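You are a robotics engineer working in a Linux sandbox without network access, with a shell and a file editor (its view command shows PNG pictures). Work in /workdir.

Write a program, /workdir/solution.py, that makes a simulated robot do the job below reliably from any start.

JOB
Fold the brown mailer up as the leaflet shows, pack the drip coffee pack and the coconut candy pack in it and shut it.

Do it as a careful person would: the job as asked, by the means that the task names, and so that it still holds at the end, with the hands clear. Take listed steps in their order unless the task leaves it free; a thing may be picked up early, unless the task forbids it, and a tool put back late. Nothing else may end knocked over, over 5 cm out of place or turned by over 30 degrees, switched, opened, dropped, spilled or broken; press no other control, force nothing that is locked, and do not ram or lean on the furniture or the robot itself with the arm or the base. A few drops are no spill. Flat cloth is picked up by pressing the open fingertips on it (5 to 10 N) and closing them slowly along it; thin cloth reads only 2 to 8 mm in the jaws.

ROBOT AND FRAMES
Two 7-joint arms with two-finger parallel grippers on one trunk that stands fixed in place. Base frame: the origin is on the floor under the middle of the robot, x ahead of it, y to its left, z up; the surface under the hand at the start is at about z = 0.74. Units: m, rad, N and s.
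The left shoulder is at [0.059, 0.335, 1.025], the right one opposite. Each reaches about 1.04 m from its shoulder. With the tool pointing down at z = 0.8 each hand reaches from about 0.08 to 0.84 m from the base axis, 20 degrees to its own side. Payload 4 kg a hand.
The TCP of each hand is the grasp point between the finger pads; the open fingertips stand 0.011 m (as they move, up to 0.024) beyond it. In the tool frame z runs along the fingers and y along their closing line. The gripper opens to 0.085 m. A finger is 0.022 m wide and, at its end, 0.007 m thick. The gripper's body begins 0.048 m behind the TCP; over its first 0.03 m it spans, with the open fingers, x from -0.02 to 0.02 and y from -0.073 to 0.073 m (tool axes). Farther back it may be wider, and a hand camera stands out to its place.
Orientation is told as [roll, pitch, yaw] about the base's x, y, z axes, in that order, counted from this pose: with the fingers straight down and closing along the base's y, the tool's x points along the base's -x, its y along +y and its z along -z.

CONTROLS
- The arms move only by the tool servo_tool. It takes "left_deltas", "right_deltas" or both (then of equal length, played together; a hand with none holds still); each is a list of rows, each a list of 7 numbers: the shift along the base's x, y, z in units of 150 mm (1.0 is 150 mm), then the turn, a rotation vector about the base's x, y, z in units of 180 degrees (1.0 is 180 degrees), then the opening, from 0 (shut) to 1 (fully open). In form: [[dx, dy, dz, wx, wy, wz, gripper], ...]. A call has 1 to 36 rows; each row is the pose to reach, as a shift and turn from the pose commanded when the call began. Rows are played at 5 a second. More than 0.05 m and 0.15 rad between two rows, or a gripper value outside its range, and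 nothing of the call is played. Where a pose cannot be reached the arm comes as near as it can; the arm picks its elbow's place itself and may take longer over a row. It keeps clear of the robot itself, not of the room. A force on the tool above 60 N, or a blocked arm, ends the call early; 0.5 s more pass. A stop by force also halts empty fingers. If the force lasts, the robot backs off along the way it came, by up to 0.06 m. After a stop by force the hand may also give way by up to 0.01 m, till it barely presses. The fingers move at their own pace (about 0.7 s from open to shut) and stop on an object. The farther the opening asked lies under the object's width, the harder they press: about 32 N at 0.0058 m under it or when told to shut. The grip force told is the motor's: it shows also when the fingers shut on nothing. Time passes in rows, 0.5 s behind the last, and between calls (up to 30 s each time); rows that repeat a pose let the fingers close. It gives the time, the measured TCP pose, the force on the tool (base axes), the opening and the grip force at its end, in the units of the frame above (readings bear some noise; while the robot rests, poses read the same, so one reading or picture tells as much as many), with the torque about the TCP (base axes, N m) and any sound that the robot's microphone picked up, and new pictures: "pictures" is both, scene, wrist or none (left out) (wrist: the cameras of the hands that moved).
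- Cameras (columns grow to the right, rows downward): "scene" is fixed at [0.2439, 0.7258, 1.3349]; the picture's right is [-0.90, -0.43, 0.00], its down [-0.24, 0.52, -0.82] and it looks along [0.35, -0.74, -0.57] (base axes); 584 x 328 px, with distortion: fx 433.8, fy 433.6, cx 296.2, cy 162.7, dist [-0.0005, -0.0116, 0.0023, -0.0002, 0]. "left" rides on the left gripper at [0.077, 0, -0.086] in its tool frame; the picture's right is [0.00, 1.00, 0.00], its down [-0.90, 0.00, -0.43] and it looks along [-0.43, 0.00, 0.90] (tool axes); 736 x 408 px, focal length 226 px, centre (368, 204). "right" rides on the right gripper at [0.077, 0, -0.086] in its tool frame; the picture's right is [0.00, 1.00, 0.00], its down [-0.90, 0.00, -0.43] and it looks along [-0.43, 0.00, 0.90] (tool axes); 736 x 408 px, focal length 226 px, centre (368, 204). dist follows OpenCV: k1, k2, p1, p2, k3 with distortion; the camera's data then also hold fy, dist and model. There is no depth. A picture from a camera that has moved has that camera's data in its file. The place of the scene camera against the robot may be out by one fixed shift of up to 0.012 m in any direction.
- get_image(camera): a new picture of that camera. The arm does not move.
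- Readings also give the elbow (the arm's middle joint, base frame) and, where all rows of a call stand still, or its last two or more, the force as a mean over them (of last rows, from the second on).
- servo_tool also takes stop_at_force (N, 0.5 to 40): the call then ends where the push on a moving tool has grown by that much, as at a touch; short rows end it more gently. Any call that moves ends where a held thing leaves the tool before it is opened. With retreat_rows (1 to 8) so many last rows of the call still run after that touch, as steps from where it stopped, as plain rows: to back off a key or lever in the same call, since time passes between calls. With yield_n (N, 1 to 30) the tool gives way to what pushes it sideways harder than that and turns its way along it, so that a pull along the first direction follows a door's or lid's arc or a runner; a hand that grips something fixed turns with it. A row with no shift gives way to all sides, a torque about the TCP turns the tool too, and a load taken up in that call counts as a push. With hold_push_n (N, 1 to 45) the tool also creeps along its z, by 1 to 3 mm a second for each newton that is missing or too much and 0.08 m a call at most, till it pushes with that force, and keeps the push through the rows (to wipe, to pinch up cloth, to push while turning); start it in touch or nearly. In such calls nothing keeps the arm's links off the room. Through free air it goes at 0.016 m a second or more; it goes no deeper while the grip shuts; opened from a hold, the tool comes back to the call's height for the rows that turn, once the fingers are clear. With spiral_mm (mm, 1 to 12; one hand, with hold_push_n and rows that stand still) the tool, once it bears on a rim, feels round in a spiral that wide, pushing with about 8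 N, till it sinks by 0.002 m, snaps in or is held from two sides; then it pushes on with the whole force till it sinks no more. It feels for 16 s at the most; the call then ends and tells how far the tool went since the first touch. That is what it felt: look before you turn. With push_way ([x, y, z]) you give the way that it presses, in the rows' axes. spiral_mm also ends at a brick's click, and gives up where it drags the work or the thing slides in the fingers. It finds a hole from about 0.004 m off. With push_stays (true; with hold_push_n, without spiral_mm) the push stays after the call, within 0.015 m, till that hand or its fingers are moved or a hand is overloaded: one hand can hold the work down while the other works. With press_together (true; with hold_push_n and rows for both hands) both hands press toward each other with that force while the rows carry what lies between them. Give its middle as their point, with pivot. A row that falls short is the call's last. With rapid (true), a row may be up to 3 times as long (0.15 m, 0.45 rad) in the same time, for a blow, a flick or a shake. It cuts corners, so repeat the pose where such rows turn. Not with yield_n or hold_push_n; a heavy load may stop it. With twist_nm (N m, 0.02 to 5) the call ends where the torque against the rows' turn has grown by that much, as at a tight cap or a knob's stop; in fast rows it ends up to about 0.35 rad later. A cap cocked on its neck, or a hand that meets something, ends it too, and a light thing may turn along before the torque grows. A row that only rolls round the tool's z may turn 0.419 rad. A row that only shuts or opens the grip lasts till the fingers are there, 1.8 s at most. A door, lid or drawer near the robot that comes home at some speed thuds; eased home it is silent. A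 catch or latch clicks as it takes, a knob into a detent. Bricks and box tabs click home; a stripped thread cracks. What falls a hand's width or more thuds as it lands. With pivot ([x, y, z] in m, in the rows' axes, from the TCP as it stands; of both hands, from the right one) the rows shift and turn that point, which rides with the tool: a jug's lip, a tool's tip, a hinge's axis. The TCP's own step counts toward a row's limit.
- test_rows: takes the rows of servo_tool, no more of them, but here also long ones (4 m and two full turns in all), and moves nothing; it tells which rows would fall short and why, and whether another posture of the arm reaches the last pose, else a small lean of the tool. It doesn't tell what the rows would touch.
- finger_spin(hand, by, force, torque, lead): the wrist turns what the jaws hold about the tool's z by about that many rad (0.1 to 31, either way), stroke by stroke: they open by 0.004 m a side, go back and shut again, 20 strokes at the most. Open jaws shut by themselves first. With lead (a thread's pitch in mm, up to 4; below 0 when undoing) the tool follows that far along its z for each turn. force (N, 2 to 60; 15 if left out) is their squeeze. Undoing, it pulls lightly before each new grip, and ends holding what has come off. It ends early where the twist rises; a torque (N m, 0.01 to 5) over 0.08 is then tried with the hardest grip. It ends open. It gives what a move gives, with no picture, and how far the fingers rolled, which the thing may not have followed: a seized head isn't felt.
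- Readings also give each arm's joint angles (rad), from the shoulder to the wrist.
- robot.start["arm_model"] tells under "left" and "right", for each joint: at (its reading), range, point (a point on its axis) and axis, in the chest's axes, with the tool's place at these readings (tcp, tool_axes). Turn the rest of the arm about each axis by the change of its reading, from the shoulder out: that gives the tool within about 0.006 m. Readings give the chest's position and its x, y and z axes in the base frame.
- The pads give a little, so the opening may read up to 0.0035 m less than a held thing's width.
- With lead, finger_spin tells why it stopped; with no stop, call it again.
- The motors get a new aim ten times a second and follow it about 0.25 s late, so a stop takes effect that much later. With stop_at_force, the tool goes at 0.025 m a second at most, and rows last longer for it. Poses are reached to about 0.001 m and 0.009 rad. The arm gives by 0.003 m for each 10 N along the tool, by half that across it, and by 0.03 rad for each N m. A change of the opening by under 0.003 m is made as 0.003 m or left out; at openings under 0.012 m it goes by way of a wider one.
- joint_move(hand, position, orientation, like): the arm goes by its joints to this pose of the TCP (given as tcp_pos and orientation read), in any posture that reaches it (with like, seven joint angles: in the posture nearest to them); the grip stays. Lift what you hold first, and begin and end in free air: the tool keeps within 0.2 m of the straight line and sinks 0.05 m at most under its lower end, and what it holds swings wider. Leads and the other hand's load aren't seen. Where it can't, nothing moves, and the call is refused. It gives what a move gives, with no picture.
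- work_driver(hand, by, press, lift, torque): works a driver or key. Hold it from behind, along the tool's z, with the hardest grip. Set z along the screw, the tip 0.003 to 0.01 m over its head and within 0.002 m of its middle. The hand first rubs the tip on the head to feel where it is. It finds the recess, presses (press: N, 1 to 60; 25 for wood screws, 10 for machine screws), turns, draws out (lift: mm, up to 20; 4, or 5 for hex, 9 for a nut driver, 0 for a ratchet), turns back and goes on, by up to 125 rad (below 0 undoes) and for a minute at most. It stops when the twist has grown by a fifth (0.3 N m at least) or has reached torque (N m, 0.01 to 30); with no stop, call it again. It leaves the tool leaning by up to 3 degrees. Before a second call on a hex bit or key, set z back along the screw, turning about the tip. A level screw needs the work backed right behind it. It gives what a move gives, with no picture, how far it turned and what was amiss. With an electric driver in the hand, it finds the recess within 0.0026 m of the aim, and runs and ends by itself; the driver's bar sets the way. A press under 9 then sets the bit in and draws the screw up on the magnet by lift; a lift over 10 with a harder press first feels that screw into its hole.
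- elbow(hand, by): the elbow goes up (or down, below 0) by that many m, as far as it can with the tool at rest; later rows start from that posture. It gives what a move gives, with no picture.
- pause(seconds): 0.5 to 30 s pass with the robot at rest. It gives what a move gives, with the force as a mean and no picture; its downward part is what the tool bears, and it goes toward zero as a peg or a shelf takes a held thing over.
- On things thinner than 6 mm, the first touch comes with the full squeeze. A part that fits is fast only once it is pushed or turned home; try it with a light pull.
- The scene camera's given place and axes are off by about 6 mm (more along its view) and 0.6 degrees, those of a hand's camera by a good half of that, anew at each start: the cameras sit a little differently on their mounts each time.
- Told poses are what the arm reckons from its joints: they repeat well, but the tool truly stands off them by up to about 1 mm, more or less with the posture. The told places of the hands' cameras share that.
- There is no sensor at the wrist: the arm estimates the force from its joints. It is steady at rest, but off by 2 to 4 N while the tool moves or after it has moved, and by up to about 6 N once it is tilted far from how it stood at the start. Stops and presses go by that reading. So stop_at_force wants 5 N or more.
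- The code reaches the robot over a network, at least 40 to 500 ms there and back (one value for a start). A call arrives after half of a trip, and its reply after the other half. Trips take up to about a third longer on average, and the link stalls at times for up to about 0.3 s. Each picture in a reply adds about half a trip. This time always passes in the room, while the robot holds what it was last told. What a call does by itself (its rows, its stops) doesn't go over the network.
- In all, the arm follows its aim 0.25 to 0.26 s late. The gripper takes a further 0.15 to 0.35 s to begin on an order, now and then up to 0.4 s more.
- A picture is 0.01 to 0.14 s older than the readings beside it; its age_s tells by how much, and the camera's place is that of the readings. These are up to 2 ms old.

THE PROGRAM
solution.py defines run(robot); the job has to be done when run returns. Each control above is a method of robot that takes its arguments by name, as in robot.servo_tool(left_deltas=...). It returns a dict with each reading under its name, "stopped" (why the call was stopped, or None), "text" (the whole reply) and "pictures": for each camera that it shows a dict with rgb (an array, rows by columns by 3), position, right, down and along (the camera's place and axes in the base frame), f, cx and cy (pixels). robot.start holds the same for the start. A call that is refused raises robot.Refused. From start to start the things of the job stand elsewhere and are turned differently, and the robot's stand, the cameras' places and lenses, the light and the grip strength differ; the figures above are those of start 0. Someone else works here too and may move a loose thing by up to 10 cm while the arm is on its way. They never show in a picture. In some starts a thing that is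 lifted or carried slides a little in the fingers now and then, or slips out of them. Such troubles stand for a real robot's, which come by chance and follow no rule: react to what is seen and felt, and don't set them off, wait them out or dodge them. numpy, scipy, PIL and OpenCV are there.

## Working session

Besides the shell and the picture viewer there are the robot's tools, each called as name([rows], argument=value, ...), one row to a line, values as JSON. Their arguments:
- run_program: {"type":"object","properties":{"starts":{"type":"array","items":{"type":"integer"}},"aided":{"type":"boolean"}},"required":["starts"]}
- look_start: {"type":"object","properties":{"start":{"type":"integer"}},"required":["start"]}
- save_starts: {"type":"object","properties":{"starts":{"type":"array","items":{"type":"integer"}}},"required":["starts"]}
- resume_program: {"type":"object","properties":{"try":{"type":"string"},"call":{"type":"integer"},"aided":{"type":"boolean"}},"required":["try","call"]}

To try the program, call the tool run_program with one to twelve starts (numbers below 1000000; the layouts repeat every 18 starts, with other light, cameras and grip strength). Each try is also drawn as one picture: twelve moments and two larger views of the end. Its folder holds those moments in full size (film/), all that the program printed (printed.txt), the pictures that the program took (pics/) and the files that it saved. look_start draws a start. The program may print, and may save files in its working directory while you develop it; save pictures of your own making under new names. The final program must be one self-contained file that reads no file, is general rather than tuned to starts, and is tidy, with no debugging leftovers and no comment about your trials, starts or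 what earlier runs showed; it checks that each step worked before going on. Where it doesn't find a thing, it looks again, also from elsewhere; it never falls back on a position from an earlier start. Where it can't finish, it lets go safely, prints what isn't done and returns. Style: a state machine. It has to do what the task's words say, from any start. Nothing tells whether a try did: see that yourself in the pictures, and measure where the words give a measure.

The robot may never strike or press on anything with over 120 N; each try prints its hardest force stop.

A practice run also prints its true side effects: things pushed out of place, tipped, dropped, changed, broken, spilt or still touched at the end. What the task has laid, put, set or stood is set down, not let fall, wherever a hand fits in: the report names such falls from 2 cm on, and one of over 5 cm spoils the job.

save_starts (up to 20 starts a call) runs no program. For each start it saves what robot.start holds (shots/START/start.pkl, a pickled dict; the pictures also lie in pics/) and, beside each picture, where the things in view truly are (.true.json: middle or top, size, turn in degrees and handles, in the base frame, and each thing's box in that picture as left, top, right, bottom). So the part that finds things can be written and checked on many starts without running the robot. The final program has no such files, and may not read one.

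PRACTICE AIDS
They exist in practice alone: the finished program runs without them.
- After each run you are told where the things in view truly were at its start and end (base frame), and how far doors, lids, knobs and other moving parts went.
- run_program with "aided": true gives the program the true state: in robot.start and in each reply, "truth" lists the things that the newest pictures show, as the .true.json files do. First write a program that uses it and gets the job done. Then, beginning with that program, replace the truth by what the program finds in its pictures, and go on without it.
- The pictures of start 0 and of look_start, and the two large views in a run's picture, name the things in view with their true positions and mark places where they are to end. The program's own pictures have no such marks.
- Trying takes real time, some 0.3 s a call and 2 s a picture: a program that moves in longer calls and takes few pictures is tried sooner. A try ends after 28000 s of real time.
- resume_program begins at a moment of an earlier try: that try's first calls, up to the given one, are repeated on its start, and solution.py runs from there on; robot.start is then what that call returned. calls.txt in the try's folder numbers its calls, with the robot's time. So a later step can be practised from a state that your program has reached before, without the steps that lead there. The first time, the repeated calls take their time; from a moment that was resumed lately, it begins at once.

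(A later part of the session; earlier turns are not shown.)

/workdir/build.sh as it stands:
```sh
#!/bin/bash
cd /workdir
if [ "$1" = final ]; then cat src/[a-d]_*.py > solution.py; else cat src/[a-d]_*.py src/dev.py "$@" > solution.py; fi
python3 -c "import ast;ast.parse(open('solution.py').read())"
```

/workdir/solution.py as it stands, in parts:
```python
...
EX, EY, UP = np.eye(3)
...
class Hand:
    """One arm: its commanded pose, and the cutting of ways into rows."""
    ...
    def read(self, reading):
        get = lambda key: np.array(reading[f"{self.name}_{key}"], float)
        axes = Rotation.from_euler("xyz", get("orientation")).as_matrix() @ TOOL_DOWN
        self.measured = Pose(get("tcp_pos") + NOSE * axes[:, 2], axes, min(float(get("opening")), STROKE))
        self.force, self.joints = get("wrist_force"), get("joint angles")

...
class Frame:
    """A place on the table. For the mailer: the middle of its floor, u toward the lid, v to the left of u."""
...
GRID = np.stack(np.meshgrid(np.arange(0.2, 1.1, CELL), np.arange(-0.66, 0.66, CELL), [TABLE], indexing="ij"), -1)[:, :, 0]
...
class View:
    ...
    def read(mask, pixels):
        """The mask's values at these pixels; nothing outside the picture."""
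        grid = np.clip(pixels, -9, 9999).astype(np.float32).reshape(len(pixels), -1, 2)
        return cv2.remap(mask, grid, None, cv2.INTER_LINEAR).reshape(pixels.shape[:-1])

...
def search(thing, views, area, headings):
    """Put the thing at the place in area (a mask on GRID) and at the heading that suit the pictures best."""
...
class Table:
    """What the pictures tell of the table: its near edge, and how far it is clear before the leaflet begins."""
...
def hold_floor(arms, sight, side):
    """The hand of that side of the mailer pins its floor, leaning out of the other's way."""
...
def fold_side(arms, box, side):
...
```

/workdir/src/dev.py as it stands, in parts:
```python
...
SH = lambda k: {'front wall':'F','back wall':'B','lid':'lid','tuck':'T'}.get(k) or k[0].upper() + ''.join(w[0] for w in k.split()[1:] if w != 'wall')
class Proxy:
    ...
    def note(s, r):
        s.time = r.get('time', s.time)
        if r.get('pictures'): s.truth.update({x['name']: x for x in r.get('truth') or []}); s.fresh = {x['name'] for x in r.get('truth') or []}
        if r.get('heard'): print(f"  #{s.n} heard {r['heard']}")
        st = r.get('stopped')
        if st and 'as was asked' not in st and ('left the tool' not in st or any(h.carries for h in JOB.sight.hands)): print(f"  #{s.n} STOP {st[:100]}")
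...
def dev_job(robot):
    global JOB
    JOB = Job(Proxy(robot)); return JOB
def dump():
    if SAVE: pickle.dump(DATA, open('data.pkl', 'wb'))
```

```bash
cd /workdir && cat src/b_vision.py
```

```text
PLACE = {"x": 0.02, "y": 0.02, "heading": 6}      # how far a fit may expect to shift a thing
MOUNT = vec(0.003, 0.003, 0.003, 0.3, 0.3, 0.3)   # how far a hand's camera may sit off its told place and axes
CELL = 0.006
GRID = np.stack(np.meshgrid(np.arange(0.2, 1.1, CELL), np.arange(-0.66, 0.66, CELL), [TABLE], indexing="ij"), -1)[:, :, 0]


def ramp(values, low, high):
    return np.clip((values - low) / (high - low), 0, 1)


class View:
    """One picture: its camera, and its pixels sorted by how their colour differs from the table's."""

    def __init__(self, picture, mount):
        self.picture, self.mount = picture, mount
        rgb = cv2.GaussianBlur(np.asarray(picture["rgb"], np.float32), (0, 0), 0.9)
        red, green, blue = np.log(rgb + 4).transpose(2, 0, 1)
        greenish = (green > red + 0.04) & (green > blue) & (green > 4.2)
        if greenish.sum() < 1500:
            greenish = green > 0
        red, blue, light = (band - np.median(band[greenish]) for band in (red - green, blue - green, green))
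        lit = ramp(light, -1.7, -1.3)
        table = ramp(np.abs(red), 0.26, 0.08) * ramp(blue, -0.3, -0.2) * ramp(blue, 0.16, 0.1) * ramp(light, -1.1, -0.8)
        reddish = ramp(red + blue, 0.3, 0.42) * ramp(red, 0.3, 0.38)
        card = ramp(red, 0.2, 0.3) * ramp(red - blue, 0.3, 0.42) * (1 - reddish) * lit
        filled = lambda mask: cv2.morphologyEx(mask, cv2.MORPH_CLOSE, np.ones((9, 9), np.uint8))
        self.masks = {"table": table, "floor": reddish * lit, "card": card,
                      "brown": ramp(red, 0.2, 0.3) * filled(ramp(light, -0.15, -0.4) * ramp(red, 0.2, 0.3)),
                      "green": filled(ramp(red, -0.08, -0.18) * ramp(blue, 0.15, 0.05))}

    def camera(self):
        """The camera's place and its axes as rows, set right by what is known of its mount."""
        axes = np.array([self.picture[key] for key in ("right", "down", "along")], float)
        return self.picture["position"] + self.mount[:3] @ axes, turn(self.mount[3:], 1) @ axes

    def project(self, points):
        position, axes = self.camera()
        local = (points - position) @ axes.T
        plane = local[..., :2] / np.maximum(local[..., 2:], 0.01)
        return self.picture["f"] * plane + (self.picture["cx"] - 0.5, self.picture["cy"] - 0.5)

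    @staticmethod
    def read(mask, pixels):
        """The mask's values at these pixels; nothing outside the picture."""
        grid = np.clip(pixels, -9, 9999).astype(np.float32).reshape(len(pixels), -1, 2)
        return cv2.remap(mask, grid, None, cv2.INTER_LINEAR).reshape(pixels.shape[:-1])

    def contrast(self, thing):
        """Masks of the thing's colour and of what may lie behind it."""
        own, table = self.masks[thing.colour], self.masks["table"]
        return own, np.minimum(table + self.masks["floor"], 1) if thing.colour == "card" else table * (1 - own)

    def silhouette(self, thing):
        """The dots on the thing's silhouette: their numbers, their side of the sheet, their places and the way out in the picture."""
        dots, skin = thing.outline()
        pixels = self.project(dots)
        drawn = np.clip(pixels - np.maximum(pixels.min(axis=0), -400) + 8, -3000, 3000)
        cover = np.zeros(np.clip(drawn.max(axis=0)[::-1] + 8, 1, 1400).astype(int), np.float32)
        for face in thing.faces.values():
            cv2.fillPoly(cover, [np.round(drawn[face] * 8).astype(np.int32)], 1.0, shift=3)
        run = pixels[thing.next] - pixels[thing.last]
        out = run[:, ::-1] * (1, -1) / np.maximum(np.linalg.norm(run, axis=1, keepdims=True), 1e-6)
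        step = self.read(cover, drawn[:, None] + out[:, None] * vec(-5, -2.5, 2.5, 5)[:, None]) @ (1, 1, -1, -1)
        chosen = np.flatnonzero(np.abs(step) > 1.7)
        out = out[chosen] * np.sign(step[chosen, None])
        side = np.sign(np.sum((self.project(dots[chosen] + skin[chosen]) - pixels[chosen]) * out, axis=1))[:, None]
        return chosen, side, dots[chosen] + side * skin[chosen], out

    def votes(self, thing, margin, shifts=np.zeros((1, 3)), every=1):
        """For each shift of the thing: how many dots of its silhouette lie within margin of an edge, and how many plainly don't."""
        _, _, dots, out = self.silhouette(thing)
        if not len(dots):
            return np.zeros((2, len(shifts)))
        dots, out = dots[::every], out[::every] @ self.camera()[1][:2] * margin
        own, behind = self.contrast(thing)
        inner, outer = (self.project(dots + way * out + shifts[:, None]) for way in (-1, 1))
        agree = self.read(own, inner) * self.read(behind, outer)
        differ = np.maximum(self.read(behind, inner), self.read(own, outer))
        return np.array([agree.sum(1), differ.sum(1)])

    def edges(self, thing, reach):
        """The silhouette's dots that have an edge within reach (pixels), and where along their way out it lies."""
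        chosen, side, dots, out = self.silhouette(thing)
        if not len(dots):
            return chosen, side, out, np.zeros(0)
        pixels = self.project(dots)
        line = pixels[:, None] + out[:, None] * np.arange(-reach - 4, reach + 5)[:, None]
        own, behind = (np.lib.stride_tricks.sliding_window_view(self.read(mask, line), 9, axis=1) for mask in self.contrast(thing))
        clean = own[..., :2].mean(2) * behind[..., 6:].mean(2)
        offset = 3.5 - behind[..., 1:8].sum(2)
        best = np.argmax(clean - 0.3 * np.abs(offset) - 0.01 * np.abs(np.arange(-reach, reach + 1)), axis=1)
        pick = np.arange(len(dots)), best
        good = (clean[pick] > 0.6) & (np.abs(offset[pick]) < 1)
        return chosen[good], side[good], out[good], (np.sum(pixels * out, axis=1) + best - reach + offset[pick])[good]


def search(thing, views, area, headings):
    """Put the thing at the place in area (a mask on GRID) and at the heading that suit the pictures best."""
    stride = round(thing.grain / CELL)
    spots = GRID[::stride, ::stride]
    coloured = sum(view.read(view.masks[thing.colour], view.project(spots + UP * thing.height)) for view in views) > 0.7
    spots = spots[coloured & area[::stride, ::stride]]
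    if not len(spots):
        return
    thing.move_to(Frame(*np.median(spots, axis=0)[:2], 0))
    shifts, scores = spots - thing.frame.origin, []
    for heading in headings:
        thing.state["heading"] = heading
        scores.append(vec(1, -1) @ sum(view.votes(thing, thing.grain, shifts, every=4) for view in views))
    turned, spot = np.unravel_index(np.argmax(scores), np.shape(scores))
    thing.move_to(Frame(*spots[spot, :2], headings[turned]))


def around(point, radius):
    return np.linalg.norm(GRID[..., :2] - point[:2], axis=2) < radius


def footprint(thing, frames):
    """The cells of GRID that the thing covers in any of these places."""
    cells = np.zeros(GRID.shape[:2], np.uint8)
    for frame in frames:
        dots = np.round((frame.place(thing.dots) - GRID[0, 0])[:, 1::-1] / CELL).astype(np.int32)
        for face in thing.faces.values():
            cv2.fillPoly(cells, [dots[face]], 1)
    return cells > 0


def scan(thing, views, hinge, angles):
    """Set a hinge to the angle that suits the pictures best."""
    def score(angle):
        thing.state[hinge] = angle
        return vec(1, -1) @ sum(view.votes(thing, 0.007) for view in views)[:, 0]
    thing.state[hinge] = max(angles, key=score)


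def fit(thing, views, leeway, mounts=()):
    """Lay the thing's silhouette on the edges in the pictures, changing what leeway names and the cameras' mounts."""
    start = vec(*(thing.state[key] for key in leeway))
    scale = np.concatenate([list(leeway.values()), *[MOUNT] * len(mounts)])

    def take(change):
        values = change * scale
        thing.state.update(zip(leeway, start + values[:len(start)]))
        for mount, value in zip(mounts, values[len(start):].reshape(-1, 6)):
            mount[:] = value

    def misses(change):
        take(change)
        dots, skin = thing.outline()
        return np.concatenate([np.sum(view.project(dots[chosen] + side * skin[chosen]) * out, axis=1) - edge
                               for view, (chosen, side, out, edge) in zip(views, marks)])

    change = np.zeros(len(scale))
    for reach in (12, 8, 5, 3, 3):
        take(change)
        marks = [view.edges(thing, reach) for view in views]
        miss = misses(change)
        slope = np.column_stack([misses(change + 0.01 * one) - miss for one in np.eye(len(scale))]) / 0.01
        step = np.zeros(len(scale))
        for _ in range(6):
            weight = 1 / (1 + ((miss + slope @ step) / (reach / 4)) ** 2)
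            firmness = slope.T @ (weight[:, None] * slope) + np.eye(len(scale))
            step = -np.linalg.solve(firmness, slope.T @ (weight * miss) + change)
        change += step
    take(change)
    return dict(zip(leeway, np.sqrt(np.diag(np.linalg.inv(firmness))) * scale))


def agreement(thing, views):
    """How many dots of the thing's silhouette the pictures bear out, and how many they go against."""
    return sum(view.votes(thing, 0.007) for view in views)[:, 0]


def borne_out(thing, views):
    agree, differ = agreement(thing, views)
    return agree > 60 and differ < 0.35 * agree


class Table:
    """What the pictures tell of the table: its near edge, and how far it is clear before the leaflet begins."""

    def __init__(self, views):
        seen = lambda key: np.max([view.read(view.masks[key], view.project(GRID)) for view in views], axis=0) > 0.6
        x, middle = GRID[:, 0, 0], np.abs(GRID[0, :, 1]) < 0.4
        self.edge = x[np.argmax(seen("table")[:, middle].mean(axis=1) > 0.25)]
        self.top = GRID[..., 0] > self.edge
        known = (seen("table") | seen("card") | seen("brown") | seen("green")) & self.top
        self.clear = cv2.morphologyEx(known.astype(np.uint8), cv2.MORPH_CLOSE, np.ones((3, 3), np.uint8))
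        blocked = ((self.clear[:, middle] == 0).sum(axis=1) > 3) & (x > self.edge + 0.3)
        self.far = x[np.argmax(blocked)] if blocked.any() else x[-1]


class Sight:
    """What the hands' cameras have found: the table, the mailer and the packs."""

    SHIFTS = (vec(0, 0, 0), vec(0.07, 0, 0.04), vec(-0.07, 0, 0.06))

    def __init__(self, arms):
        self.arms, self.hands = arms, (arms.left, arms.right)
        self.mounts = {hand: np.zeros(6) for hand in self.hands}
        self.mailer = Mailer()
        self.packs = [Pack("drip coffee pack", "brown", 0.115, 0.052, 0.019),
                      Pack("coconut candy pack", "green", 0.1, 0.05, 0.018)]
        self.table = None

    def take(self, *hands):
        return [View(self.arms.robot.get_image(camera=hand.name)["pictures"][hand.name], self.mounts[hand]) for hand in hands]

    def look_in(self, middle):
        """Pictures of middle from high on both sides."""
        self.arms.go_both({hand: [Pose(middle + 0.19 * hand.side * EY + 0.29 * UP, facing(hand.side * EY, 25 * hand.side * EY), 0)]
                           for hand in self.hands})
        return self.take(*self.hands)

    def look_round(self, shift):
        """Pictures of the whole table: first outward, then inward."""
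        middle = vec(0.56, 0, TABLE) + shift
        self.arms.go_both({hand: [Pose(middle + 0.25 * hand.side * EY + 0.3 * UP, facing(-hand.side * EY), 0)] for hand in self.hands})
        return self.take(*self.hands) + self.look_in(middle)

    def survey(self):
        """Find everything while the blank lies flat, and learn from it how the cameras sit on the hands."""
        views = self.take(*self.hands)
        for shift in self.SHIFTS:
            views += self.look_round(shift)
            self.table = Table(views)
            search(self.mailer, views[-4:], self.table.top, range(0, 360, 6))
            fit(self.mailer, views, PLACE, list(self.mounts.values()))
            if all(borne_out(self.mailer, pair) for pair in (views[-4:-2], views[-2:])) and all(
                    self.spot_pack(pack, views[-4:], self.table.top) for pack in self.packs):
                return
            views = []
        raise Trouble("the mailer and the packs weren't all found")

    def spot_pack(self, pack, views, area):
        search(pack, views, area, range(0, 180, 12))
        fit(pack, views, PLACE)
        return borne_out(pack, views)

    def find_pack(self, pack):
        for shift in self.SHIFTS:
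            if self.spot_pack(pack, self.look_round(shift), self.table.top):
                return
        raise Trouble(f"the {pack.name} is nowhere to be seen")

    def find_mailer(self, expected=None):
        """Find the mailer again, and the angles of its hinges; expected holds those that were just folded."""
        mailer, expected = self.mailer, expected or {}
        mailer.state.update(expected)
        believed = dict(mailer.state)
        dots, _ = mailer.outline()
        middle = (dots.min(axis=0) + dots.max(axis=0)) / 2 * (1, 1, 0) + TABLE * UP
        for shift in self.SHIFTS:
            views = self.look_in(middle + shift)
            mailer.state.update(believed)
            search(mailer, views, around(mailer.frame.origin, 0.14), believed["heading"] + np.arange(-42, 43, 6))
            fit(mailer, views, PLACE)
            for hinge, angle in expected.items():
                scan(mailer, views, hinge, sorted(range(-15, 121, 5), key=lambda other: abs(other - angle)))
            fit(mailer, views, {**PLACE, **{hinge: 6 for hinge in mailer.panels if believed[hinge] or hinge in expected}})
            if borne_out(mailer, views):
                return
        raise Trouble("the mailer isn't to be seen in the shape it should have")

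    def confirm(self, *hands):
        """A last look before a hand touches the mailer, which may have been moved meanwhile."""
        agree, differ = agreement(self.mailer, self.take(*hands))
        if differ > 15 and differ > 0.5 * agree:
            raise Trouble("the mailer is no longer where it was")
```

```bash
cd /workdir && cat src/c_clear.py src/c_shut.py
```

```text
def drag_path(mailer, table, start, goal):
    """The blank's way in one drag toward goal: it turns no farther than the wrists can follow, and keeps off the leaflet."""
    swing = np.clip(1.25 * wrap(goal.heading - start.heading), -66, 66)     # the fingertips slip a little
    path = [start]
    for share in np.linspace(0, 1, 13):
        heading = start.heading + share * swing
        middle = start.at(0.06, 0) + share * (goal.at(0.06, 0) - start.at(0.06, 0))
        x, y, _ = middle - 0.06 * Frame(0, 0, heading).u
        too_far = Frame(x, y, heading).place(mailer.dots)[:, 0].max() - table.far + 0.025
        path.append(Frame(x - max(too_far, 0), y, heading))
    return path


def drag_blank(arms, sight, goal):
    """Slide and turn the flat blank toward goal, with a fingertip of each hand on it."""
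    mailer, table = sight.mailer, sight.table
    path = drag_path(mailer, table, mailer.frame, goal)
    spots = [(u, side * v) for side in SIDES for u, v in ((0, 0.05), (0.093, 0.05), (-0.093, 0.05), (0.185, 0.04), (0, 0.13), (0, 0.2))]
    tracks = [np.array([frame.at(*spot) for frame in path]) for spot in spots]

    def ease(pair):
        left, right = pair
        spans = [np.linalg.norm(hand.homeward(track), axis=1).max() for hand, track in zip(sight.hands, pair)]
        x = np.concatenate(pair)[:, 0]
        return min(np.linalg.norm(left[0] - right[0]) - 0.2, (left - right)[:, 1].min() - 0.08,
                   x.min() - table.edge - 0.02, table.far - 0.07 - x.max(), 0.69 - max(spans))

    pair = max(((left, right) for left in tracks for right in tracks), key=ease)
    ways = {hand: [Pose(point + CARD * UP, turn(UP, frame.heading - (path[0].heading + path[-1].heading) / 2) @ facing(hand.side * EY), 0)
                   for point, frame in zip(track, path)] for hand, track in zip(sight.hands, pair)}
    raised = lambda index, height: {hand: [way[index].moved(height * UP)] for hand, way in ways.items()}
    arms.go_both(raised(0, 0.08))
    sight.confirm(*sight.hands)
    arms.go_both(raised(0, 0.025))
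    if arms.go_both(raised(0, 0.004), step=0.005, stop_at_force=8):
        raise Trouble("something lies where the blank should be")
    arms.go_both(raised(0, -0.011), step=0.003, loaded=True)
    arms.go_both({hand: [pose.moved(-0.011 * UP) for pose in way] for hand, way in ways.items()}, step=0.01, loaded=True)
    arms.go_both(raised(-1, 0.02), step=0.008)
    arms.go_both(raised(-1, 0.1))
    mailer.move_to(path[-1])


def over_pack(hand, pack, frame, opening):
    """The pose that takes a pack lying at frame across its width, the fingertips just clear of the table."""
    home = hand.homeward(frame.origin)
    lean = unit(home) * np.clip((np.linalg.norm(home) - 0.685) * 170, 0, 20)
    axes = min((facing(way * frame.u, lean) for way in (1, -1)), key=lambda axes: abs(hand.yaw_of(axes) - 180 * hand.side))
    lowest = (tip_corners(pack.width) @ axes.T)[:, 2].min()
    nose = frame.at(0, 0, pack.height / 2) + axes[:, 2] * (pack.height / 2 - 0.004 + lowest) / -axes[2, 2]
    return Pose(nose, axes, opening)


def high_over(hand, pose):
    """A pose well above this one and drawn in toward the shoulder."""
    return pose.moved(0.15 * UP + 0.08 * unit(hand.homeward(pose.nose)))


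def pick_up(arms, sight, pack):
    """Take a pack from the table, after a close look. Returns the hand."""
    hand = arms.on(pack.state["y"])
    for _ in range(4):
        grip = over_pack(hand, pack, pack.frame, pack.width + 0.028)
        hover, seen = grip.moved(-0.1 * grip.axes[:, 2]), pack.frame
        arms.go(hand, high_over(hand, hover), hover)
        if not sight.spot_pack(pack, sight.take(hand), around(seen.origin, 0.16)):
            arms.go(hand, high_over(hand, hover))
            sight.find_pack(pack)
            hand = arms.on(pack.state["y"])
        elif np.linalg.norm(pack.frame.origin - seen.origin) < 0.02:
            break
    else:
        raise Trouble(f"the {pack.name} doesn't stay where it is seen")
    grip = over_pack(hand, pack, pack.frame, grip.opening)
    arms.go(hand, grip.moved(0.035 * UP))
    if arms.go(hand, grip, step=0.005, stop_at_force=7):
        raise Trouble(f"a finger came down on the {pack.name}")
    arms.go(hand, *[grip.opened(pack.width - 0.005)] * 6, loaded=True)
    if not pack.width - 0.0045 < hand.measured.opening < pack.width + 0.004:
        raise Trouble(f"the fingers didn't get the {pack.name}")
    hand.carries = True
    return hand


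def put_down(arms, hand, pack, lift):
    """Lower the pack till it rests, open the fingers and draw them up. Returns the height at which it came to rest."""
    if not arms.feel(hand, -UP, 0.02):
        raise Trouble(f"nothing to set the {pack.name} on")
    hand.carries = False
    height = hand.measured.nose[2] - TABLE
    free = hand.pose.opened(pack.width + 0.006)
    arms.go(hand, *[free] * 4, free.moved(lift * UP), step=0.012)
    return height


def place_for(pack, hand, table, busy):
    """The nearest place where the pack is out of the way, or None if it is so already."""
    reach = np.arange(-12, 13) * CELL
    offsets = np.stack(np.meshgrid(reach, reach, [0], indexing="ij"), -1)[:, :, 0]
    shape = (np.abs(offsets @ pack.frame.u) < pack.length / 2) & (np.abs(offsets @ pack.frame.v) < pack.width / 2)
    gap = lambda free: cv2.erode(cv2.distanceTransform(free.astype(np.uint8), cv2.DIST_L2, 5), shape.astype(np.uint8)) * CELL
    distance, clearance = np.linalg.norm(GRID - pack.frame.origin, axis=2), gap(~busy)
    here = np.argmin(distance)
    if clearance.flat[here] > 0.012:
        return None
    span = np.linalg.norm(hand.homeward(GRID), axis=2)
    fits = (clearance > 0.028) & (gap(table.clear) > 0.04) & (span < max(span.flat[here], 0.705))
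    if not fits.any():
        raise Trouble(f"there is no room for the {pack.name}")
    return GRID[fits][np.argmin(distance[fits])]


def shift_pack(arms, sight, pack, place):
    """Move a pack to another place on the table, barely lifted."""
    hand = pick_up(arms, sight, pack)
    start, goal = hand.pose, Frame(*place[:2], pack.state["heading"])
    end = Pose(start.nose + goal.origin - pack.frame.origin, start.axes, start.opening)
    arms.go(hand, start.moved(0.01 * UP), end.moved(0.01 * UP), step=0.015)
    put_down(arms, hand, pack, 0.04)
    arms.go(hand, high_over(hand, hand.pose))
    pack.move_to(goal)


def pack_in(arms, sight, pack, base):
    """Lay a pack in the middle of the box, on whatever reaches up to base."""
    hand = pick_up(arms, sight, pack)
    box = sight.mailer.frame
    side = side_of(hand, box)
    grip, axes = hand.pose, facing(side * box.v)
    held = lambda u, v, w: Pose(box.at(u, v * side, w + 0.005), axes, grip.opening)
    arms.go(hand, grip.moved(0.015 * UP), held(-0.03, 0.21, 0.015), held(-0.01, 0.19, 0.08), step=0.02)
    sight.confirm(hand, arms.other(hand))
    arms.go(hand, held(-0.005, 0.02, 0.08), held(0, 0, 0.075), step=0.025)
    if arms.go(hand, held(0, 0, base + 0.012), step=0.005, stop_at_force=7):
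        raise Trouble(f"the {pack.name} caught on something on its way in")
    height = put_down(arms, hand, pack, 0.06)
    arms.go(hand, Pose(box.at(-0.03, 0, 0.14), axes, hand.pose.opening), aside(box, side, axes, hand.pose.opening))
    return height


class Lid:
    """The lid, raised by angle from lying open: 90 is upright and 180 is shut."""

    def __init__(self, box, angle):
        self.box, self.angle = box, angle
        self.hinge = box.at(0.062, 0, 0.0645)
        self.along = box.u * cos(angle) + UP * sin(angle)
        self.inward = -box.u * sin(angle) + UP * cos(angle)

    def at(self, along, v, inward=0.0):
        return self.hinge + along * self.along + v * self.box.v + inward * self.inward


def axes_from(camera, fingers):
    """Tool axes with the fingers pointing one way and the camera standing out another."""
    x = unit(camera - fingers * (camera @ fingers))
    return np.column_stack([x, np.cross(fingers, x), fingers])


def side_of(hand, box):
    """The side of the mailer that lies toward this hand."""
    return 1 if box.v[1] * hand.side > 0 else -1


def hold_front(arms, hand, box, v):
    """Take the front wall between the fingers and pin the mailer down by it."""
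    out = side_of(hand, box) * box.v
    axes = facing(out, 20 * out)
    grip = Pose(box.at(-0.0625, v, 0.036), axes, 0.028)
    arms.go(hand, grip.moved(-0.13 * axes[:, 2] - 0.04 * box.u + 0.06 * out), grip.moved(-0.06 * axes[:, 2]), grip, step=0.025)
    arms.go(hand, *[grip.opened(0)] * 5, loaded=True)
    inward = unit(hand.homeward(grip.nose))
    arms.play({hand: [grip.opened(0).moved(0.0007 * inward)] * 4}, hold_push_n=14, push_way=[0, 0, -1], push_stays=True)


def leave_front(arms, hand, box):
    pose = hand.pose.moved(0.004 * UP)
    arms.go(hand, pose, pose, *[pose.opened(0.028)] * 4, pose.opened(0.028).moved(-0.06 * pose.axes[:, 2]),
            Pose(box.at(-0.1, 0.24 * side_of(hand, box), 0.19), pose.axes, 0.028))


def fold_tuck(arms, hand, lid):
    box = lid.box
    side = side_of(hand, box)
    out = side * box.v

    def grip(angle, opening):
        radial = lid.along * cos(angle) + lid.inward * sin(angle)
        return Pose(lid.at(0.1195, 0.066 * side) + 0.038 * radial, axes_from(radial, -out * cos(15) - radial * sin(15)), opening)

    hold_front(arms, arms.other(hand), box, 0.035 * side)
    arms.go(hand, grip(0, 0.04).moved(0.14 * out + 0.03 * UP), grip(0, 0.04).moved(0.04 * out), grip(0, 0.04))
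    arms.go(hand, *[grip(0, 0)] * 4, *[grip(a, 0) for a in range(10, 61, 10)], loaded=True)
    arms.go(hand, *[grip(a, 0) for a in range(70, 121, 10)], loaded=True)
    arms.go(hand, *[grip(a, 0) for a in range(110, 69, -10)], *[grip(70, 0.025)] * 4, grip(70, 0.025).moved(0.05 * out), grip(70, 0.025).moved(0.12 * out))


def fold_wing(arms, hand, lid):
    box = lid.box
    side = side_of(hand, box)
    out = side * box.v
    axes = axes_from(lid.along, -out * cos(27) - lid.along * sin(27))
    front = 1 if axes[:, 1] @ lid.inward > 0 else -1

    def sweep(angle):
        normal = lid.inward * cos(angle) - out * sin(angle)
        point = lid.at(0.05, 0.087 * side) + 0.04 * (out * cos(angle) + lid.inward * sin(angle)) - normal * CARD / 2
        return touching(point, normal, axes, np.interp(angle, (100, 150), (0.055, 0.035)), (front,))

    first = sweep(0).moved(-0.015 * lid.inward)
    arms.go(hand, first.moved(0.12 * out + 0.1 * UP), first.moved(0.06 * out), first)
    arms.go(hand, *map(sweep, range(0, 51, 10)), step=0.008, loaded=True)
    arms.go(hand, *map(sweep, range(60, 101, 10)), step=0.008, loaded=True)
    arms.go(hand, *map(sweep, range(110, 151, 10)), step=0.008, loaded=True)
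    pinch = lambda opening: Pose(lid.at(0.05, 0.047 * side, max(opening / 2 - 0.005, 0.0015)), axes, opening)
    arms.go(hand, *[pinch(o) for o in (0.02, 0.02, 0.012, 0.012, 0, 0, 0, 0)], loaded=True)
    arms.stay(5)
    arms.go(hand, *[pinch(o) for o in (0.012, 0.02, 0.03, 0.04, 0.05, 0.06, 0.07, 0.07)], pinch(0.07).moved(0.08 * out), step=0.012)
    arms.go(hand, pinch(0.07).moved(0.18 * out + 0.1 * UP))


def hold_side(arms, hand, box):
    """Pin the mailer down by the top of a side wall, leaning out of the lid's way."""
    side = side_of(hand, box)
    out = side * box.v
    axes = facing(-out, 68 * out)
    hold = touching(box.at(-0.025, 0.0965 * side, 0.074), -UP, axes, 0.035)
    arms.go(hand, Pose(box.at(-0.04, 0.22 * side, 0.17), axes, 0.035), hold.moved(0.03 * UP + 0.02 * out), hold)
    press_down(arms, hand, 25)


def shut_lid(arms, hand, lid):
    """One finger drives the lid while the other keeps the tuck bent in until it is behind the front wall."""
    box = lid.box
    side = side_of(hand, box)
    out = side * box.v
    holder = arms.other(hand)

    def tilted(angle):
        return facing(out, 8 * out + np.interp(angle, (80, 140, 160, 172), (14, -12, -12, 0)) * box.u)

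    def straddle(angle, bend, radius):
        axes = tilted(angle)
        rear = 1 if axes[:, 1] @ box.u > 0 else -1
        top, tuck = Lid(box, angle), Lid(box, angle + bend)
        corner = top.at(0.1195, 0)
        opening = 0.05
        for _ in range(8):
            pose = touching(corner + radius * tuck.along - CARD / 2 * tuck.inward, tuck.inward, axes, opening, (-rear,))
            gap = ((corner - pose.nose - tip_corners(opening, (rear,)) @ axes.T) @ top.inward).min() - CARD / 2
            opening = min(opening - gap + np.interp(angle, (80, 110), (0.004, -0.002)), STROKE)
        return pose

    hold_side(arms, holder, box)
    first = straddle(lid.angle, 60, 0.048)
    arms.go(hand, first.moved(0.16 * out + 0.04 * UP), first.moved(0.02 * UP), step=0.025)
    arms.go(hand, *[straddle(lid.angle, b, np.interp(b, (60, 90, 108), (0.048, 0.04, 0.04))) for b in range(60, 109, 8)], step=0.004, loaded=True)

    def drive(poses):
        sag = hand.pose.nose - hand.measured.nose
        arms.go(hand, *[pose.moved(sag) for pose in poses], step=0.003, loaded=True)

    guide = lambda angle: straddle(angle, np.interp(angle, (90, 110, 135, 146, 160, 166), (108, 102, 102, 115, 115, 108)),
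                                   np.interp(angle, (150, 160, 166), (0.04, 0.032, 0.022)))
    for angles in ((85, 90, 100, 110), (120, 127, 134), (138, 142, 146), (149, 152), (155, 158), (160, 163, 166)):
        drive(map(guide, angles))
    last = guide(166)
    rear = 1 if last.axes[:, 1] @ box.u > 0 else -1
    radius = ((last.nose + tip_corners(last.opening, (rear,))[:2] @ last.axes.T - lid.hinge) @ Lid(box, 166).along).mean()

    def push(angle):
        top = Lid(box, angle)
        return touching(top.at(radius, 0), top.inward, tilted(angle), last.opening + np.interp(angle, (166, 176), (0, 0.012)), (rear,))

    for angles in ((168, 170, 172), (174, 176, 178)):
        drive(map(push, angles))
    arms.go(holder, holder.pose.moved(0.012 * UP), holder.pose.moved(0.03 * UP - 0.04 * out), aside(box, -side, holder.pose.axes))
    arms.feel(hand, -UP, 0.012, force=8)
    arms.stay(30)
    arms.go(hand, hand.pose.moved(0.05 * UP), step=0.005)
    arms.go(hand, aside(box, side, hand.pose.axes))
```

```bash
cd /workdir && cat src/d_job.py src/dev.py; ls runs | tail -8; ls runs/039_start11 | head; sed -n 150,230p runs/039_start11/calls.txt | cut -c1-200
```

```text
class Job:
    """The state machine. Each state does one step, checks it and names the next state."""

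    def __init__(self, robot):
        self.arms = Arms(robot)
        self.sight = Sight(self.arms)
        self.mailer = self.sight.mailer

    @property
    def wall_place(self):
        """Where the blank lies while its front and back are raised: the lid to the left, each arm at one end."""
        table = self.sight.table
        return Frame(np.clip(0.55, table.edge + 0.13, table.far - 0.27), 0, 90)

    @property
    def box_place(self):
        """Where the rest is done: the lid toward the robot, each arm at one side."""
        return Frame(max(0.5, self.sight.table.edge + 0.095), 0, 180)

    def survey(self):
        self.sight.survey()
        return "clear_table"

    def clear_table(self):
        sight, x = self.sight, GRID[..., 0]
        path = [self.mailer.frame]
        for _ in range(3):
            path += drag_path(self.mailer, sight.table, path[-1], self.wall_place)
        busy = footprint(self.mailer, path) | around(self.box_place.origin, 0.25)
        busy |= (x > self.box_place.origin[0] - 0.07) & (x < self.wall_place.origin[0] + 0.07)
        for pack, other in zip(sight.packs, sight.packs[::-1]):
            place = place_for(pack, self.arms.on(pack.state["y"]), sight.table, busy | around(other.frame.origin, 0.08))
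            if place is not None:
                shift_pack(self.arms, sight, pack, place)
        sight.find_mailer()
        return "place_blank"

    def place_blank(self):
        box, goal = self.mailer.frame, self.wall_place
        if np.linalg.norm(box.origin - goal.origin) < 0.025 and abs(wrap(box.heading - goal.heading)) < 7:
            return "back_wall"
        drag_blank(self.arms, self.sight, goal)
        self.sight.find_mailer()
        return "place_blank"

    def back_wall(self):
        raise_back_wall(self.arms, self.sight)
        self.sight.find_mailer({"back wall": 88, "lid": -5, "tuck": 2, "front wall": 26, "left back ear": -12, "right back ear": -12})
        return "front_wall"

    def front_wall(self):
        raise_front_wall(self.arms, self.sight)
        self.sight.find_mailer({"front wall": 88, "left front ear": -12, "right front ear": -12})
        return "turn_box"

    def turn_box(self):
        carry_by_front_wall(self.arms, self.sight, self.arms.right, self.box_place)
        self.mailer.move_to(self.box_place)
        self.sight.find_mailer()
        return "ears"

    def ears(self):
        for side, name in SIDES.items():
            box = self.mailer.frame
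            holder = hold_floor(self.arms, self.sight, -side)
            fold_ears(self.arms, box, side)
            let_go(self.arms, holder, box, -side)
            self.sight.find_mailer({f"{name} front ear": 83, f"{name} back ear": 83})
        return "sides"

    def sides(self):
        for side, name in SIDES.items():
            box = self.mailer.frame
            holder = hold_floor(self.arms, self.sight, -side)
            fold_side(self.arms, box, side)
            let_go(self.arms, holder, box, -side)
            self.mailer.state.update({f"{name} wall top": 80, f"{name} inner wall": 99, f"{name} front ear": 90, f"{name} back ear": 90})
            self.sight.find_mailer({f"{name} outer wall": 90})
        return "pack"

    def pack(self):
        base = CARD
        for pack in self.sight.packs:
            print(pack_in(self.arms, self.sight, pack, base))
            base += pack.height
            self.sight.find_mailer()
        return "tuck"

    @property
    def lid(self):
        return Lid(self.mailer.frame, self.mailer.state["back wall"] + self.mailer.state["lid"])

    def tuck(self):
        arms, lid = self.arms, self.lid
        fold_tuck(arms, arms.left, lid)
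        fold_wing(arms, arms.left, lid)
        leave_front(arms, arms.right, lid.box)
        self.sight.find_mailer({"tuck": 64, "right wing": 100})
        lid = self.lid
        hold_front(arms, arms.left, lid.box, 0.035)
        fold_wing(arms, arms.right, lid)
        leave_front(arms, arms.left, lid.box)
        self.sight.find_mailer({"left wing": 100})
        return "shut"

    def shut(self):
        shut_lid(self.arms, self.arms.right, self.lid)
        self.sight.find_mailer({"lid": 90, "tuck": 88})
        return "done"


def run(robot):
    job, state = Job(robot), "survey"
    while state != "done":
        state = getattr(job, state)()


import pickle, os
np.set_printoptions(precision=4, suppress=True)
SH = lambda k: {'front wall':'F','back wall':'B','lid':'lid','tuck':'T'}.get(k) or k[0].upper() + ''.join(w[0] for w in k.split()[1:] if w != 'wall')
class Proxy:
    def __init__(s, robot):
        s.robot, s.start, s.Refused, s.truth, s.n, s.time, s.pics, s.lastpos = robot, robot.start, robot.Refused, {}, 0, 0, [], {}
        s.note(robot.start)
    def note(s, r):
        s.time = r.get('time', s.time)
        if r.get('pictures'): s.truth.update({x['name']: x for x in r.get('truth') or []}); s.fresh = {x['name'] for x in r.get('truth') or []}
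        if r.get('heard'): print(f"  #{s.n} heard {r['heard']}")
        st = r.get('stopped')
        if st and 'as was asked' not in st and ('left the tool' not in st or any(h.carries for h in JOB.sight.hands)): print(f"  #{s.n} STOP {st[:100]}")
    def __getattr__(s, name):
        def call(**k):
            s.n += 1; r = getattr(s.robot, name)(**k); s.note(r)
            return r
        return call
    def state(s):
        m = s.truth.get('brown mailer')
        if not m: return {}
        t = dict(x=m['centre'][0], y=m['centre'][1], heading=m['yaw'] + 90, tilt=m['tilt'])
        for k in JOB.mailer.panels:
            n = 'brown mailer ' + k.replace('wing', 'lid wing').replace('tuck', 'tuck flap')
            if n in s.truth: t[k] = s.truth[n]['now']
        return t
DATA = []; LAST = {}; JOB = None; SAVE = True
def packline(p):
    T = JOB.arms.robot.truth.get(p.name)
    return f"{p.name[:4]} ({p.state['x']:.3f},{p.state['y']:.3f},{p.state['heading']:.0f})" + (f" err {np.round((p.frame.origin[:2]-T['centre'][:2])*1000)} {wrap(2*(p.state['heading']-T['yaw']))/2:.0f}" if T else '')
def report(tag):
    R, e = JOB.arms.robot, JOB.mailer.state; t = R.state(); out = f"[{tag}] #{R.n} t={R.time:.0f} ({e['x']:.3f},{e['y']:.3f},{e['heading']:.0f})"
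    if t: out += f" err {(e['x']-t['x'])*1000:.1f},{(e['y']-t['y'])*1000:.1f},{wrap(e['heading']-t['heading']):.1f}" + (f" TILT {t['tilt']}" if t['tilt'] > 1 else '')
    for k in JOB.mailer.panels:
        v = t.get(k, e[k])
        if k != 'floor' and (abs(v - LAST.get(k, 0)) >= 2 or abs(v - e[k]) >= 4 and k in ('front wall', 'back wall', 'lid', 'tuck')):
            LAST[k] = v; out += f" {SH(k)}={v:.0f}" + (f"/{e[k]:.0f}" if t else '')
    print(out, np.round(agreement(JOB.mailer, JOB.sight.recent)).astype(int))
def spy(cls, name, after):
    old = getattr(cls, name)
    def new(self, *a, **k):
        before = dict(self.mailer.state); self.recent = []; self.kept = []; result = 'raised'
        try:
            result = old(self, *a, **k); return result
        finally:
            if name == 'spot_pack': self.recent = a[1]
            if SAVE: DATA.append(dict(kind=name, n=JOB.arms.robot.n, before=before, after=dict(self.mailer.state), truth=JOB.arms.robot.state(), args=a[0] if a and isinstance(a[0], dict) else getattr(a[0], 'name', None) if a else None,
                packs={p.name: (dict(p.state), JOB.arms.robot.truth.get(p.name)) for p in self.packs}, mounts={h.name: m.copy() for h, m in self.mounts.items()},
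                pics=[v.tag for v in (a[1] if name == 'spot_pack' else self.all[self.mark:])]))
            after(self, result, *a)
    def outer(self, *a, **k):
        if name != 'spot_pack': self.mark = len(self.all)
        return new(self, *a, **k)
    setattr(cls, name, outer)
_take = Sight.take; Sight.all = []; Sight.mark = 0
def take(self, *hands):
    views = []
    for h in hands:
        v, = _take(self, h); v.tag = (JOB.arms.robot.n, h.name); views.append(v)
    self.all += views; self.recent = views
    return views
Sight.take = take
def after_survey(s, r): s.recent = s.all[-2:]; report('survey'); print(f"  edge {s.table.edge:.3f} far {s.table.far:.3f} mounts", [np.round(m / MOUNT, 1) for m in s.mounts.values()])
spy(Sight, 'survey', after_survey)
spy(Sight, 'find_mailer', lambda s, r, *a: report('look' + '!' * (r == 'raised') + '+' * ((len(s.all) - s.mark) // 2 - 1)))
def after_confirm(s, r, *a):
    g = agreement(s.mailer, s.recent)
    if r == 'raised' or g[1] > .25 * g[0] or g[0] < 40: report('confirm' + '!' * (r == 'raised'))
spy(Sight, 'confirm', after_confirm)
spy(Sight, 'spot_pack', lambda s, r, p, v, a: print('  ', packline(p), np.round(agreement(p, v)).astype(int), '' if r else 'NO'))
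def dev_job(robot):
    global JOB
    JOB = Job(Proxy(robot)); return JOB
def dump():
    if SAVE: pickle.dump(DATA, open('data.pkl', 'wb'))
035_start14
036_start0
036_start12
036_start5
037_start0
038_start0
039_start0
039_start11
calls.txt
data.pkl
film
film.png
pics
printed.txt
solution.py
150 440.8 s servo_tool
151 444.5 s servo_tool
152 448.0 s servo_tool
153 448.4 s get_image
154 449.0 s get_image
155 451.9 s servo_tool
156 452.2 s get_image
157 452.9 s get_image
158 454.8 s servo_tool
159 457.3 s servo_tool
160 459.0 s servo_tool
161 460.8 s servo_tool
162 464.5 s servo_tool
163 466.6 s servo_tool
164 467.8 s servo_tool
165 470.3 s servo_tool
166 475.4 s servo_tool
167 479.3 s servo_tool
168 481.6 s servo_tool
169 482.9 s servo_tool
170 487.2 s servo_tool
171 491.3 s servo_tool
172 493.2 s servo_tool
173 494.9 s servo_tool
174 497.4 s servo_tool
175 499.3 s servo_tool
176 501.2 s servo_tool
177 502.9 s servo_tool
178 504.8 s servo_tool
179 506.7 s servo_tool
180 508.6 s servo_tool
181 510.8 s servo_tool
182 515.1 s servo_tool
183 517.6 s servo_tool
184 520.6 s servo_tool
185 522.9 s servo_tool
186 525.8 s servo_tool
187 529.3 s servo_tool
188 529.7 s get_image
189 530.3 s get_image
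190 533.7 s servo_tool
191 534.2 s get_image
192 534.8 s get_image
193 536.7 s servo_tool
194 539.1 s servo_tool
195 540.8 s servo_tool
196 542.5 s servo_tool
197 545.5 s servo_tool
198 547.3 s servo_tool
199 548.4 s servo_tool
200 551.2 s servo_tool
201 556.1 s servo_tool
202 560.0 s servo_tool
203 562.1 s servo_tool
204 564.3 s servo_tool
205 568.6 s servo_tool
206 573.2 s servo_tool
207 575.2 s servo_tool
208 577.0 s servo_tool
209 579.7 s servo_tool
210 581.6 s servo_tool
211 583.6 s servo_tool
212 585.4 s servo_tool
213 587.0 s servo_tool
214 589.4 s servo_tool
215 591.0 s servo_tool
216 592.9 s servo_tool
217 595.3 s servo_tool
218 597.9 s servo_tool
219 599.6 s servo_tool
220 602.5 s servo_tool
221 605.5 s servo_tool
222 609.2 s servo_tool
223 613.5 s servo_tool
224 613.9 s get_image
225 614.5 s get_image
226 619.7 s servo_tool
227 620.1 s get_image
228 621.6 s servo_tool
229 624.2 s servo_tool
230 626.3 s servo_tool
```

```bash
cd /workdir && cat runs/039_start11/printed.txt | cut -c1-230; echo; cat runs/039_start0/printed.txt | cut -c1-230; ls src_v1; grep -n "def peek" -A14 src_v1/dev.py
```

```text
   drip (0.671,0.296,171) err [-1.  0.] -1 [230  10] 
   coco (0.665,-0.367,73) err [0. 1.] -1 [197  44] 
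[survey] #8 t=12 (0.630,-0.048,119) err -1.2,0.8,0.3 [591   2]
  edge 0.422 far 0.938 mounts [array([-0.1, -0.9,  0.9, -0.5,  0. ,  0.7]), array([ 0.1, -1.5, -2. ,  1.1,  0.1,  1.1])]
   drip (0.671,0.294,-8) err [-1. -2.] 0 [92  9] 
   coco (0.664,-0.367,74) err [-1.  1.] -0 [175   0] 
[look] #29 t=66 (0.630,-0.049,119) err -1.2,0.5,0.3 [595   2]
[look] #41 t=89 (0.587,-0.016,100) err -0.1,0.5,0.6 [589   3]
[look] #53 t=109 (0.561,-0.002,91) err -0.3,0.5,-0.0 [598   4]
[look] #86 t=218 (0.560,-0.005,91) err -1.0,0.8,0.7 F=27/27 B=89/88 lid=-11/-9 Lbe=-28/-28 Rbe=-28/-28 [464   6]
[look] #104 t=299 (0.555,-0.004,91) err -1.2,-0.0,0.4 F=89/55 Lfe=-21/-13 Rfe=-21/-14 [607   4]
[confirm] #107 t=305 (0.555,-0.004,91) err -1.2,-0.0,0.4 F=89/55 [257 108]
[look] #114 t=324 (0.517,0.000,180) err -1.0,0.3,0.2 [528  29]
[look] #134 t=386 (0.517,0.001,180) err -1.1,0.2,0.2 F=90/83 B=85/81 Lfe=88/68 Lbe=87/89 [545  24]
[look] #154 t=448 (0.517,0.000,180) err -0.4,0.5,0.2 F=84/81 B=81/80 T=-1/-6 Rfe=88/101 Rbe=88/80 [544  28]
[look] #189 t=529 (0.517,0.001,180) err -0.3,-0.2,0.2 Lo=50/50 Lt=37/65 Li=70/96 [488  50]
[look] #225 t=614 (0.516,0.001,180) err -1.4,0.2,0.4 Ro=51/49 Rt=45/59 Ri=65/95 [486  35]
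   drip (0.704,0.342,172) err [-2. -1.] 0 [96  8] 
[confirm] #233 t=631 (0.516,0.001,180) err -1.4,0.2,0.4 B=83/84 [247  69]
0.004100347998759024
[look] #241 t=650 (0.516,0.001,180) err -1.0,-0.2,0.3 [479  28]
   coco (0.686,-0.366,73) err [-0.  1.] 0 [176   0] 
[confirm] #249 t=671 (0.516,0.001,180) err -1.0,-0.2,0.3 [239  99]
0.024000095999872073
[look] #257 t=689 (0.516,0.001,180) err -0.8,-0.1,0.4 [480  27]
[look] #276 t=768 (0.518,-0.001,181) err -2.2,0.6,0.4 F=83/88 B=83/92 lid=-8/-8 T=60/40 Rt=48/17 Ri=70/90 Rw=56/97 [535  19]
[look] #291 t=830 (0.522,0.001,181) err -1.3,0.2,0.2 F=83/89 B=83/92 lid=2/2 T=59/39 Lt=40/24 Li=78/73 Lw=56/105 Rw=52/95 [509  17]
[look] #313 t=931 (0.547,-0.056,185) err -12.8,8.1,-0.1 F=83/78 B=82/93 lid=40/34 T=76/76 Lt=36/21 Lw=20/106 Rt=38/3 Rw=10/95 [499 115]

   drip (0.687,0.345,133) err [ 1. -1.] -0 [234   7] 
   coco (0.645,-0.209,108) err [0. 1.] -1 [514  27] 
[survey] #8 t=10 (0.491,0.015,0) err -0.0,0.0,0.2 [622   1]
  edge 0.320 far 0.848 mounts [array([ 0.2, -0.3,  0.7, -1.3,  0.9,  0.5]), array([-0.2, -1.8, -0.2, -0.8,  0.2, -0.5])]
   coco (0.647,-0.214,109) err [ 2. -4.] -0 [167   4] 
[look] #20 t=38 (0.491,0.015,0) err 0.1,-0.2,0.2 [625   0]
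[look] #32 t=58 (0.523,0.001,55) err 0.0,-0.2,-0.3 [607   1]
[look] #44 t=76 (0.548,-0.006,86) err -0.3,0.5,0.1 [614   1]
[look] #76 t=177 (0.549,-0.008,86) err -0.2,0.9,-0.3 F=25/25 B=90/89 lid=-12/-10 Lbe=-31/-31 Rbe=-31/-32 [478   3]
[look] #93 t=251 (0.544,-0.008,86) err -0.5,0.5,0.3 F=91/56 Lfe=-27/-15 Rfe=-27/-17 [610   6]
[confirm] #96 t=257 (0.544,-0.008,86) err -0.5,0.5,0.3 F=91/56 [287 106]
[look] #103 t=275 (0.501,0.000,180) err 0.1,0.5,0.1 [563  35]
[look] #123 t=331 (0.501,0.001,180) err -0.3,0.1,0.1 F=90/84 B=86/81 Lfe=89/107 Lbe=87/108 [557  36]
[look] #143 t=389 (0.501,0.000,180) err -0.1,0.3,0.1 F=86/84 B=81/81 Rfe=88/106 Rbe=86/109 [549  30]
  #175 heard click, click
[look] #180 t=472 (0.501,0.000,180) err 0.3,-0.7,0.3 B=88/87 Lo=90/89 Lt=81/70 Li=99/100 Lbe=90/89 [544  22]
  #209 heard click, click
[look] #214 t=546 (0.502,0.000,180) err 0.8,0.3,0.4 F=88/88 Ro=90/88 Rt=80/69 Ri=99/101 Rbe=90/81 [637  22]
   drip (0.684,0.346,133) err [-2. -0.] -0 [132   4] 
0.00410004799998398
[look] #230 t=583 (0.502,0.000,180) err -0.1,0.1,0.4 [636  23]
   coco (0.681,-0.275,108) err [ 2. -2.] -1 [171   5] 
0.023400095999872028
[look+] #249 t=617 (0.504,0.000,180) err 2.3,0.3,0.4 B=89/84 lid=-12/-5 T=-1/-7 [807  21]
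[look] #268 t=682 (0.506,0.000,180) err 0.4,0.4,0.4 T=61/34 Rfe=90/82 Rw=102/31 [643  41]
[look+] #286 t=732 (0.513,0.000,180) err 3.7,0.0,0.0 lid=-13/-9 T=61/48 Lw=102/107 [885  26]
[look] #307 t=823 (0.509,0.000,180) err 1.3,0.0,0.2 lid=-13/85 T=61/81 [813   0]
a_motion.py
b_model.py
b_vision.py
c_fold.py
c_shut.py
dev.py
8:def peek(arms, tag, cams=('scene',), quiet=False):
9-    t = {}
10-    for c in cams:
11-        r = arms.robot.get_image(camera=c); HEARD(arms, r); t.update({x['name']: x for x in r.get('truth') or []})
12-    TRUTH.update(t)
13-    s = ' '.join(f"{v}={t['brown mailer '+k]['now']:.0f}" for k, v in SH.items() if 'brown mailer ' + k in t and abs(t['brown mailer '+k]['now'] - LAST.get(k, 0)) >= 1)
14-    LAST.update({k: t['brown mailer '+k]['now'] for k in SH if 'brown mailer ' + k in t and abs(t['brown mailer '+k]['now'] - LAST.get(k, 0)) >= 1})
15-    m = t.get('brown mailer')
16-    if not quiet: print(f"[{tag}] t={arms.reply['time']:.0f} L{arms.left.force.round().astype(int)} R{arms.right.force.round().astype(int)}", f"{m['centre'][0]},{m['centre'][1]},{m['yaw']:.0f}" if m else '', s)
17-def true_frame(arms):
18-    if not TRUTH: TRUTH.update({x['name']: x for x in arms.robot.start['truth']})
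19-    m = TRUTH['brown mailer']
20-    return Frame(m['centre'][0], m['centre'][1], 0.74, m['yaw'] + 90)
21-DRY = False
22-KNOWN = set()
```

```bash
cd /workdir && python3 - <<'E'
import re
s=open('src/dev.py').read()
s=s.replace("""            s.n += 1; r = getattr(s.robot, name)(**k); s.note(r)
            return r""","""            s.n += 1
            if TRACE and name == 'servo_tool': k['pictures'] = 'scene'
            r = getattr(s.robot, name)(**k); s.note(r)
            if TRACE and name == 'servo_tool': s.trace(r, k)
            return r""")
s=s.replace("""    def state(s):""","""    def trace(s, r, k):
        import inspect
        f = [f for f in inspect.stack() if f.function not in ('trace', 'call', 'play', 'go', 'go_both', 'feel', '<listcomp>')][0]
        t = s.state(); out = f"#{s.n} {f.function[:10]}:{f.lineno}"; box = Frame(t['x'], t['y'], t['heading']) if t else JOB.mailer.frame
        M = np.array([box.u, box.v, UP])
        for h in ('left', 'right'):
            if h + '_deltas' in k:
                H = Hand(h, r); out += f" {h[0]}{np.round(M @ (H.measured.nose - box.origin) * 1000, 1).tolist()} o{H.measured.opening*1000:.1f} F{np.round(M @ H.force).astype(int).tolist()}"
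        for key, v in t.items():
            if key in JOB.mailer.panels and abs(v - LAST.get(key, 0)) >= 1: LAST[key] = v; out += f" {SH(key)}={v:.0f}"
        if t and np.hypot(t['x'] - LAST.get('x', 0), t['y'] - LAST.get('y', 0)) > 0.0015: LAST.update(x=t['x'], y=t['y']); out += f" @{t['x']},{t['y']},{t['heading']:.0f}"
        if t and t['tilt'] > 1: out += f" TILT{t['tilt']}"
        print(out)
    def state(s):""")
s=s.replace("DATA = []; LAST = {}; JOB = None; SAVE = True","DATA = []; LAST = {}; JOB = None; SAVE = True; TRACE = False")
s+='''def resumed(robot, saved):
    job = dev_job(robot); sight = job.sight
    job.arms.robot.n = saved['n']
    job.mailer.state.update(saved['mailer'])
    for p in sight.packs: p.state.update(saved['packs'][p.name])
    for h in sight.hands: sight.mounts[h][:] = saved['mounts'][h.name]
    sight.table = Table.__new__(Table); T = sight.table
    T.edge, T.far = saved['edge'], saved['far']; T.top = GRID[..., 0] > T.edge
    T.clear = (T.top & (GRID[..., 0] < T.far) & (np.abs(GRID[..., 1]) < 0.58)).astype(np.uint8)
    return job
'''
open('src/dev.py','w').write(s)
E
cat > mkres.py <<'E'
# python3 mkres.py run call [true]  -> SAVED literal
import pickle,sys,re,numpy as np
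run,n=sys.argv[1],int(sys.argv[2])
D=[d for d in pickle.load(open(f'runs/{run}/data.pkl','rb')) if d['n']<=n]; d=D[-1]
txt=open(f'runs/{run}/printed.txt').read()
m=re.search(r'edge ([\d.]+) far ([\d.]+)',txt) or re.search(r"'edge': ([\d.]+), 'far': ([\d.]+)",open(f'runs/{run}/solution.py').read())
st={k:round(float(v),4) for k,v in d['after'].items()}
if len(sys.argv)>3: st.update({k:v for k,v in d['truth'].items() if k in st and k not in('x','y','heading')})
print('SAVED =',dict(n=n,mailer=st,packs={k:{a:round(float(b),4) for a,b in v[0].items()} for k,v in d['packs'].items()},mounts={k:np.round(v,5).tolist() for k,v in d['mounts'].items()},edge=float(m[1]),far=float(m[2])))
E
python3 mkres.py 039_start11 154 true > saved.py; cat > t3.py <<'E'
def run(robot):
    global TRACE
    job = resumed(robot, SAVED); arms = job.arms; box = job.mailer.frame
    try:
        holder = hold_floor(arms, job.sight, -1)
        TRACE = True
        fold_side(arms, box, 1)
    except Trouble as t: print('TROUBLE', t)
    finally: dump()
E
./build.sh saved.py t3.py
```

```text
(no output)
```

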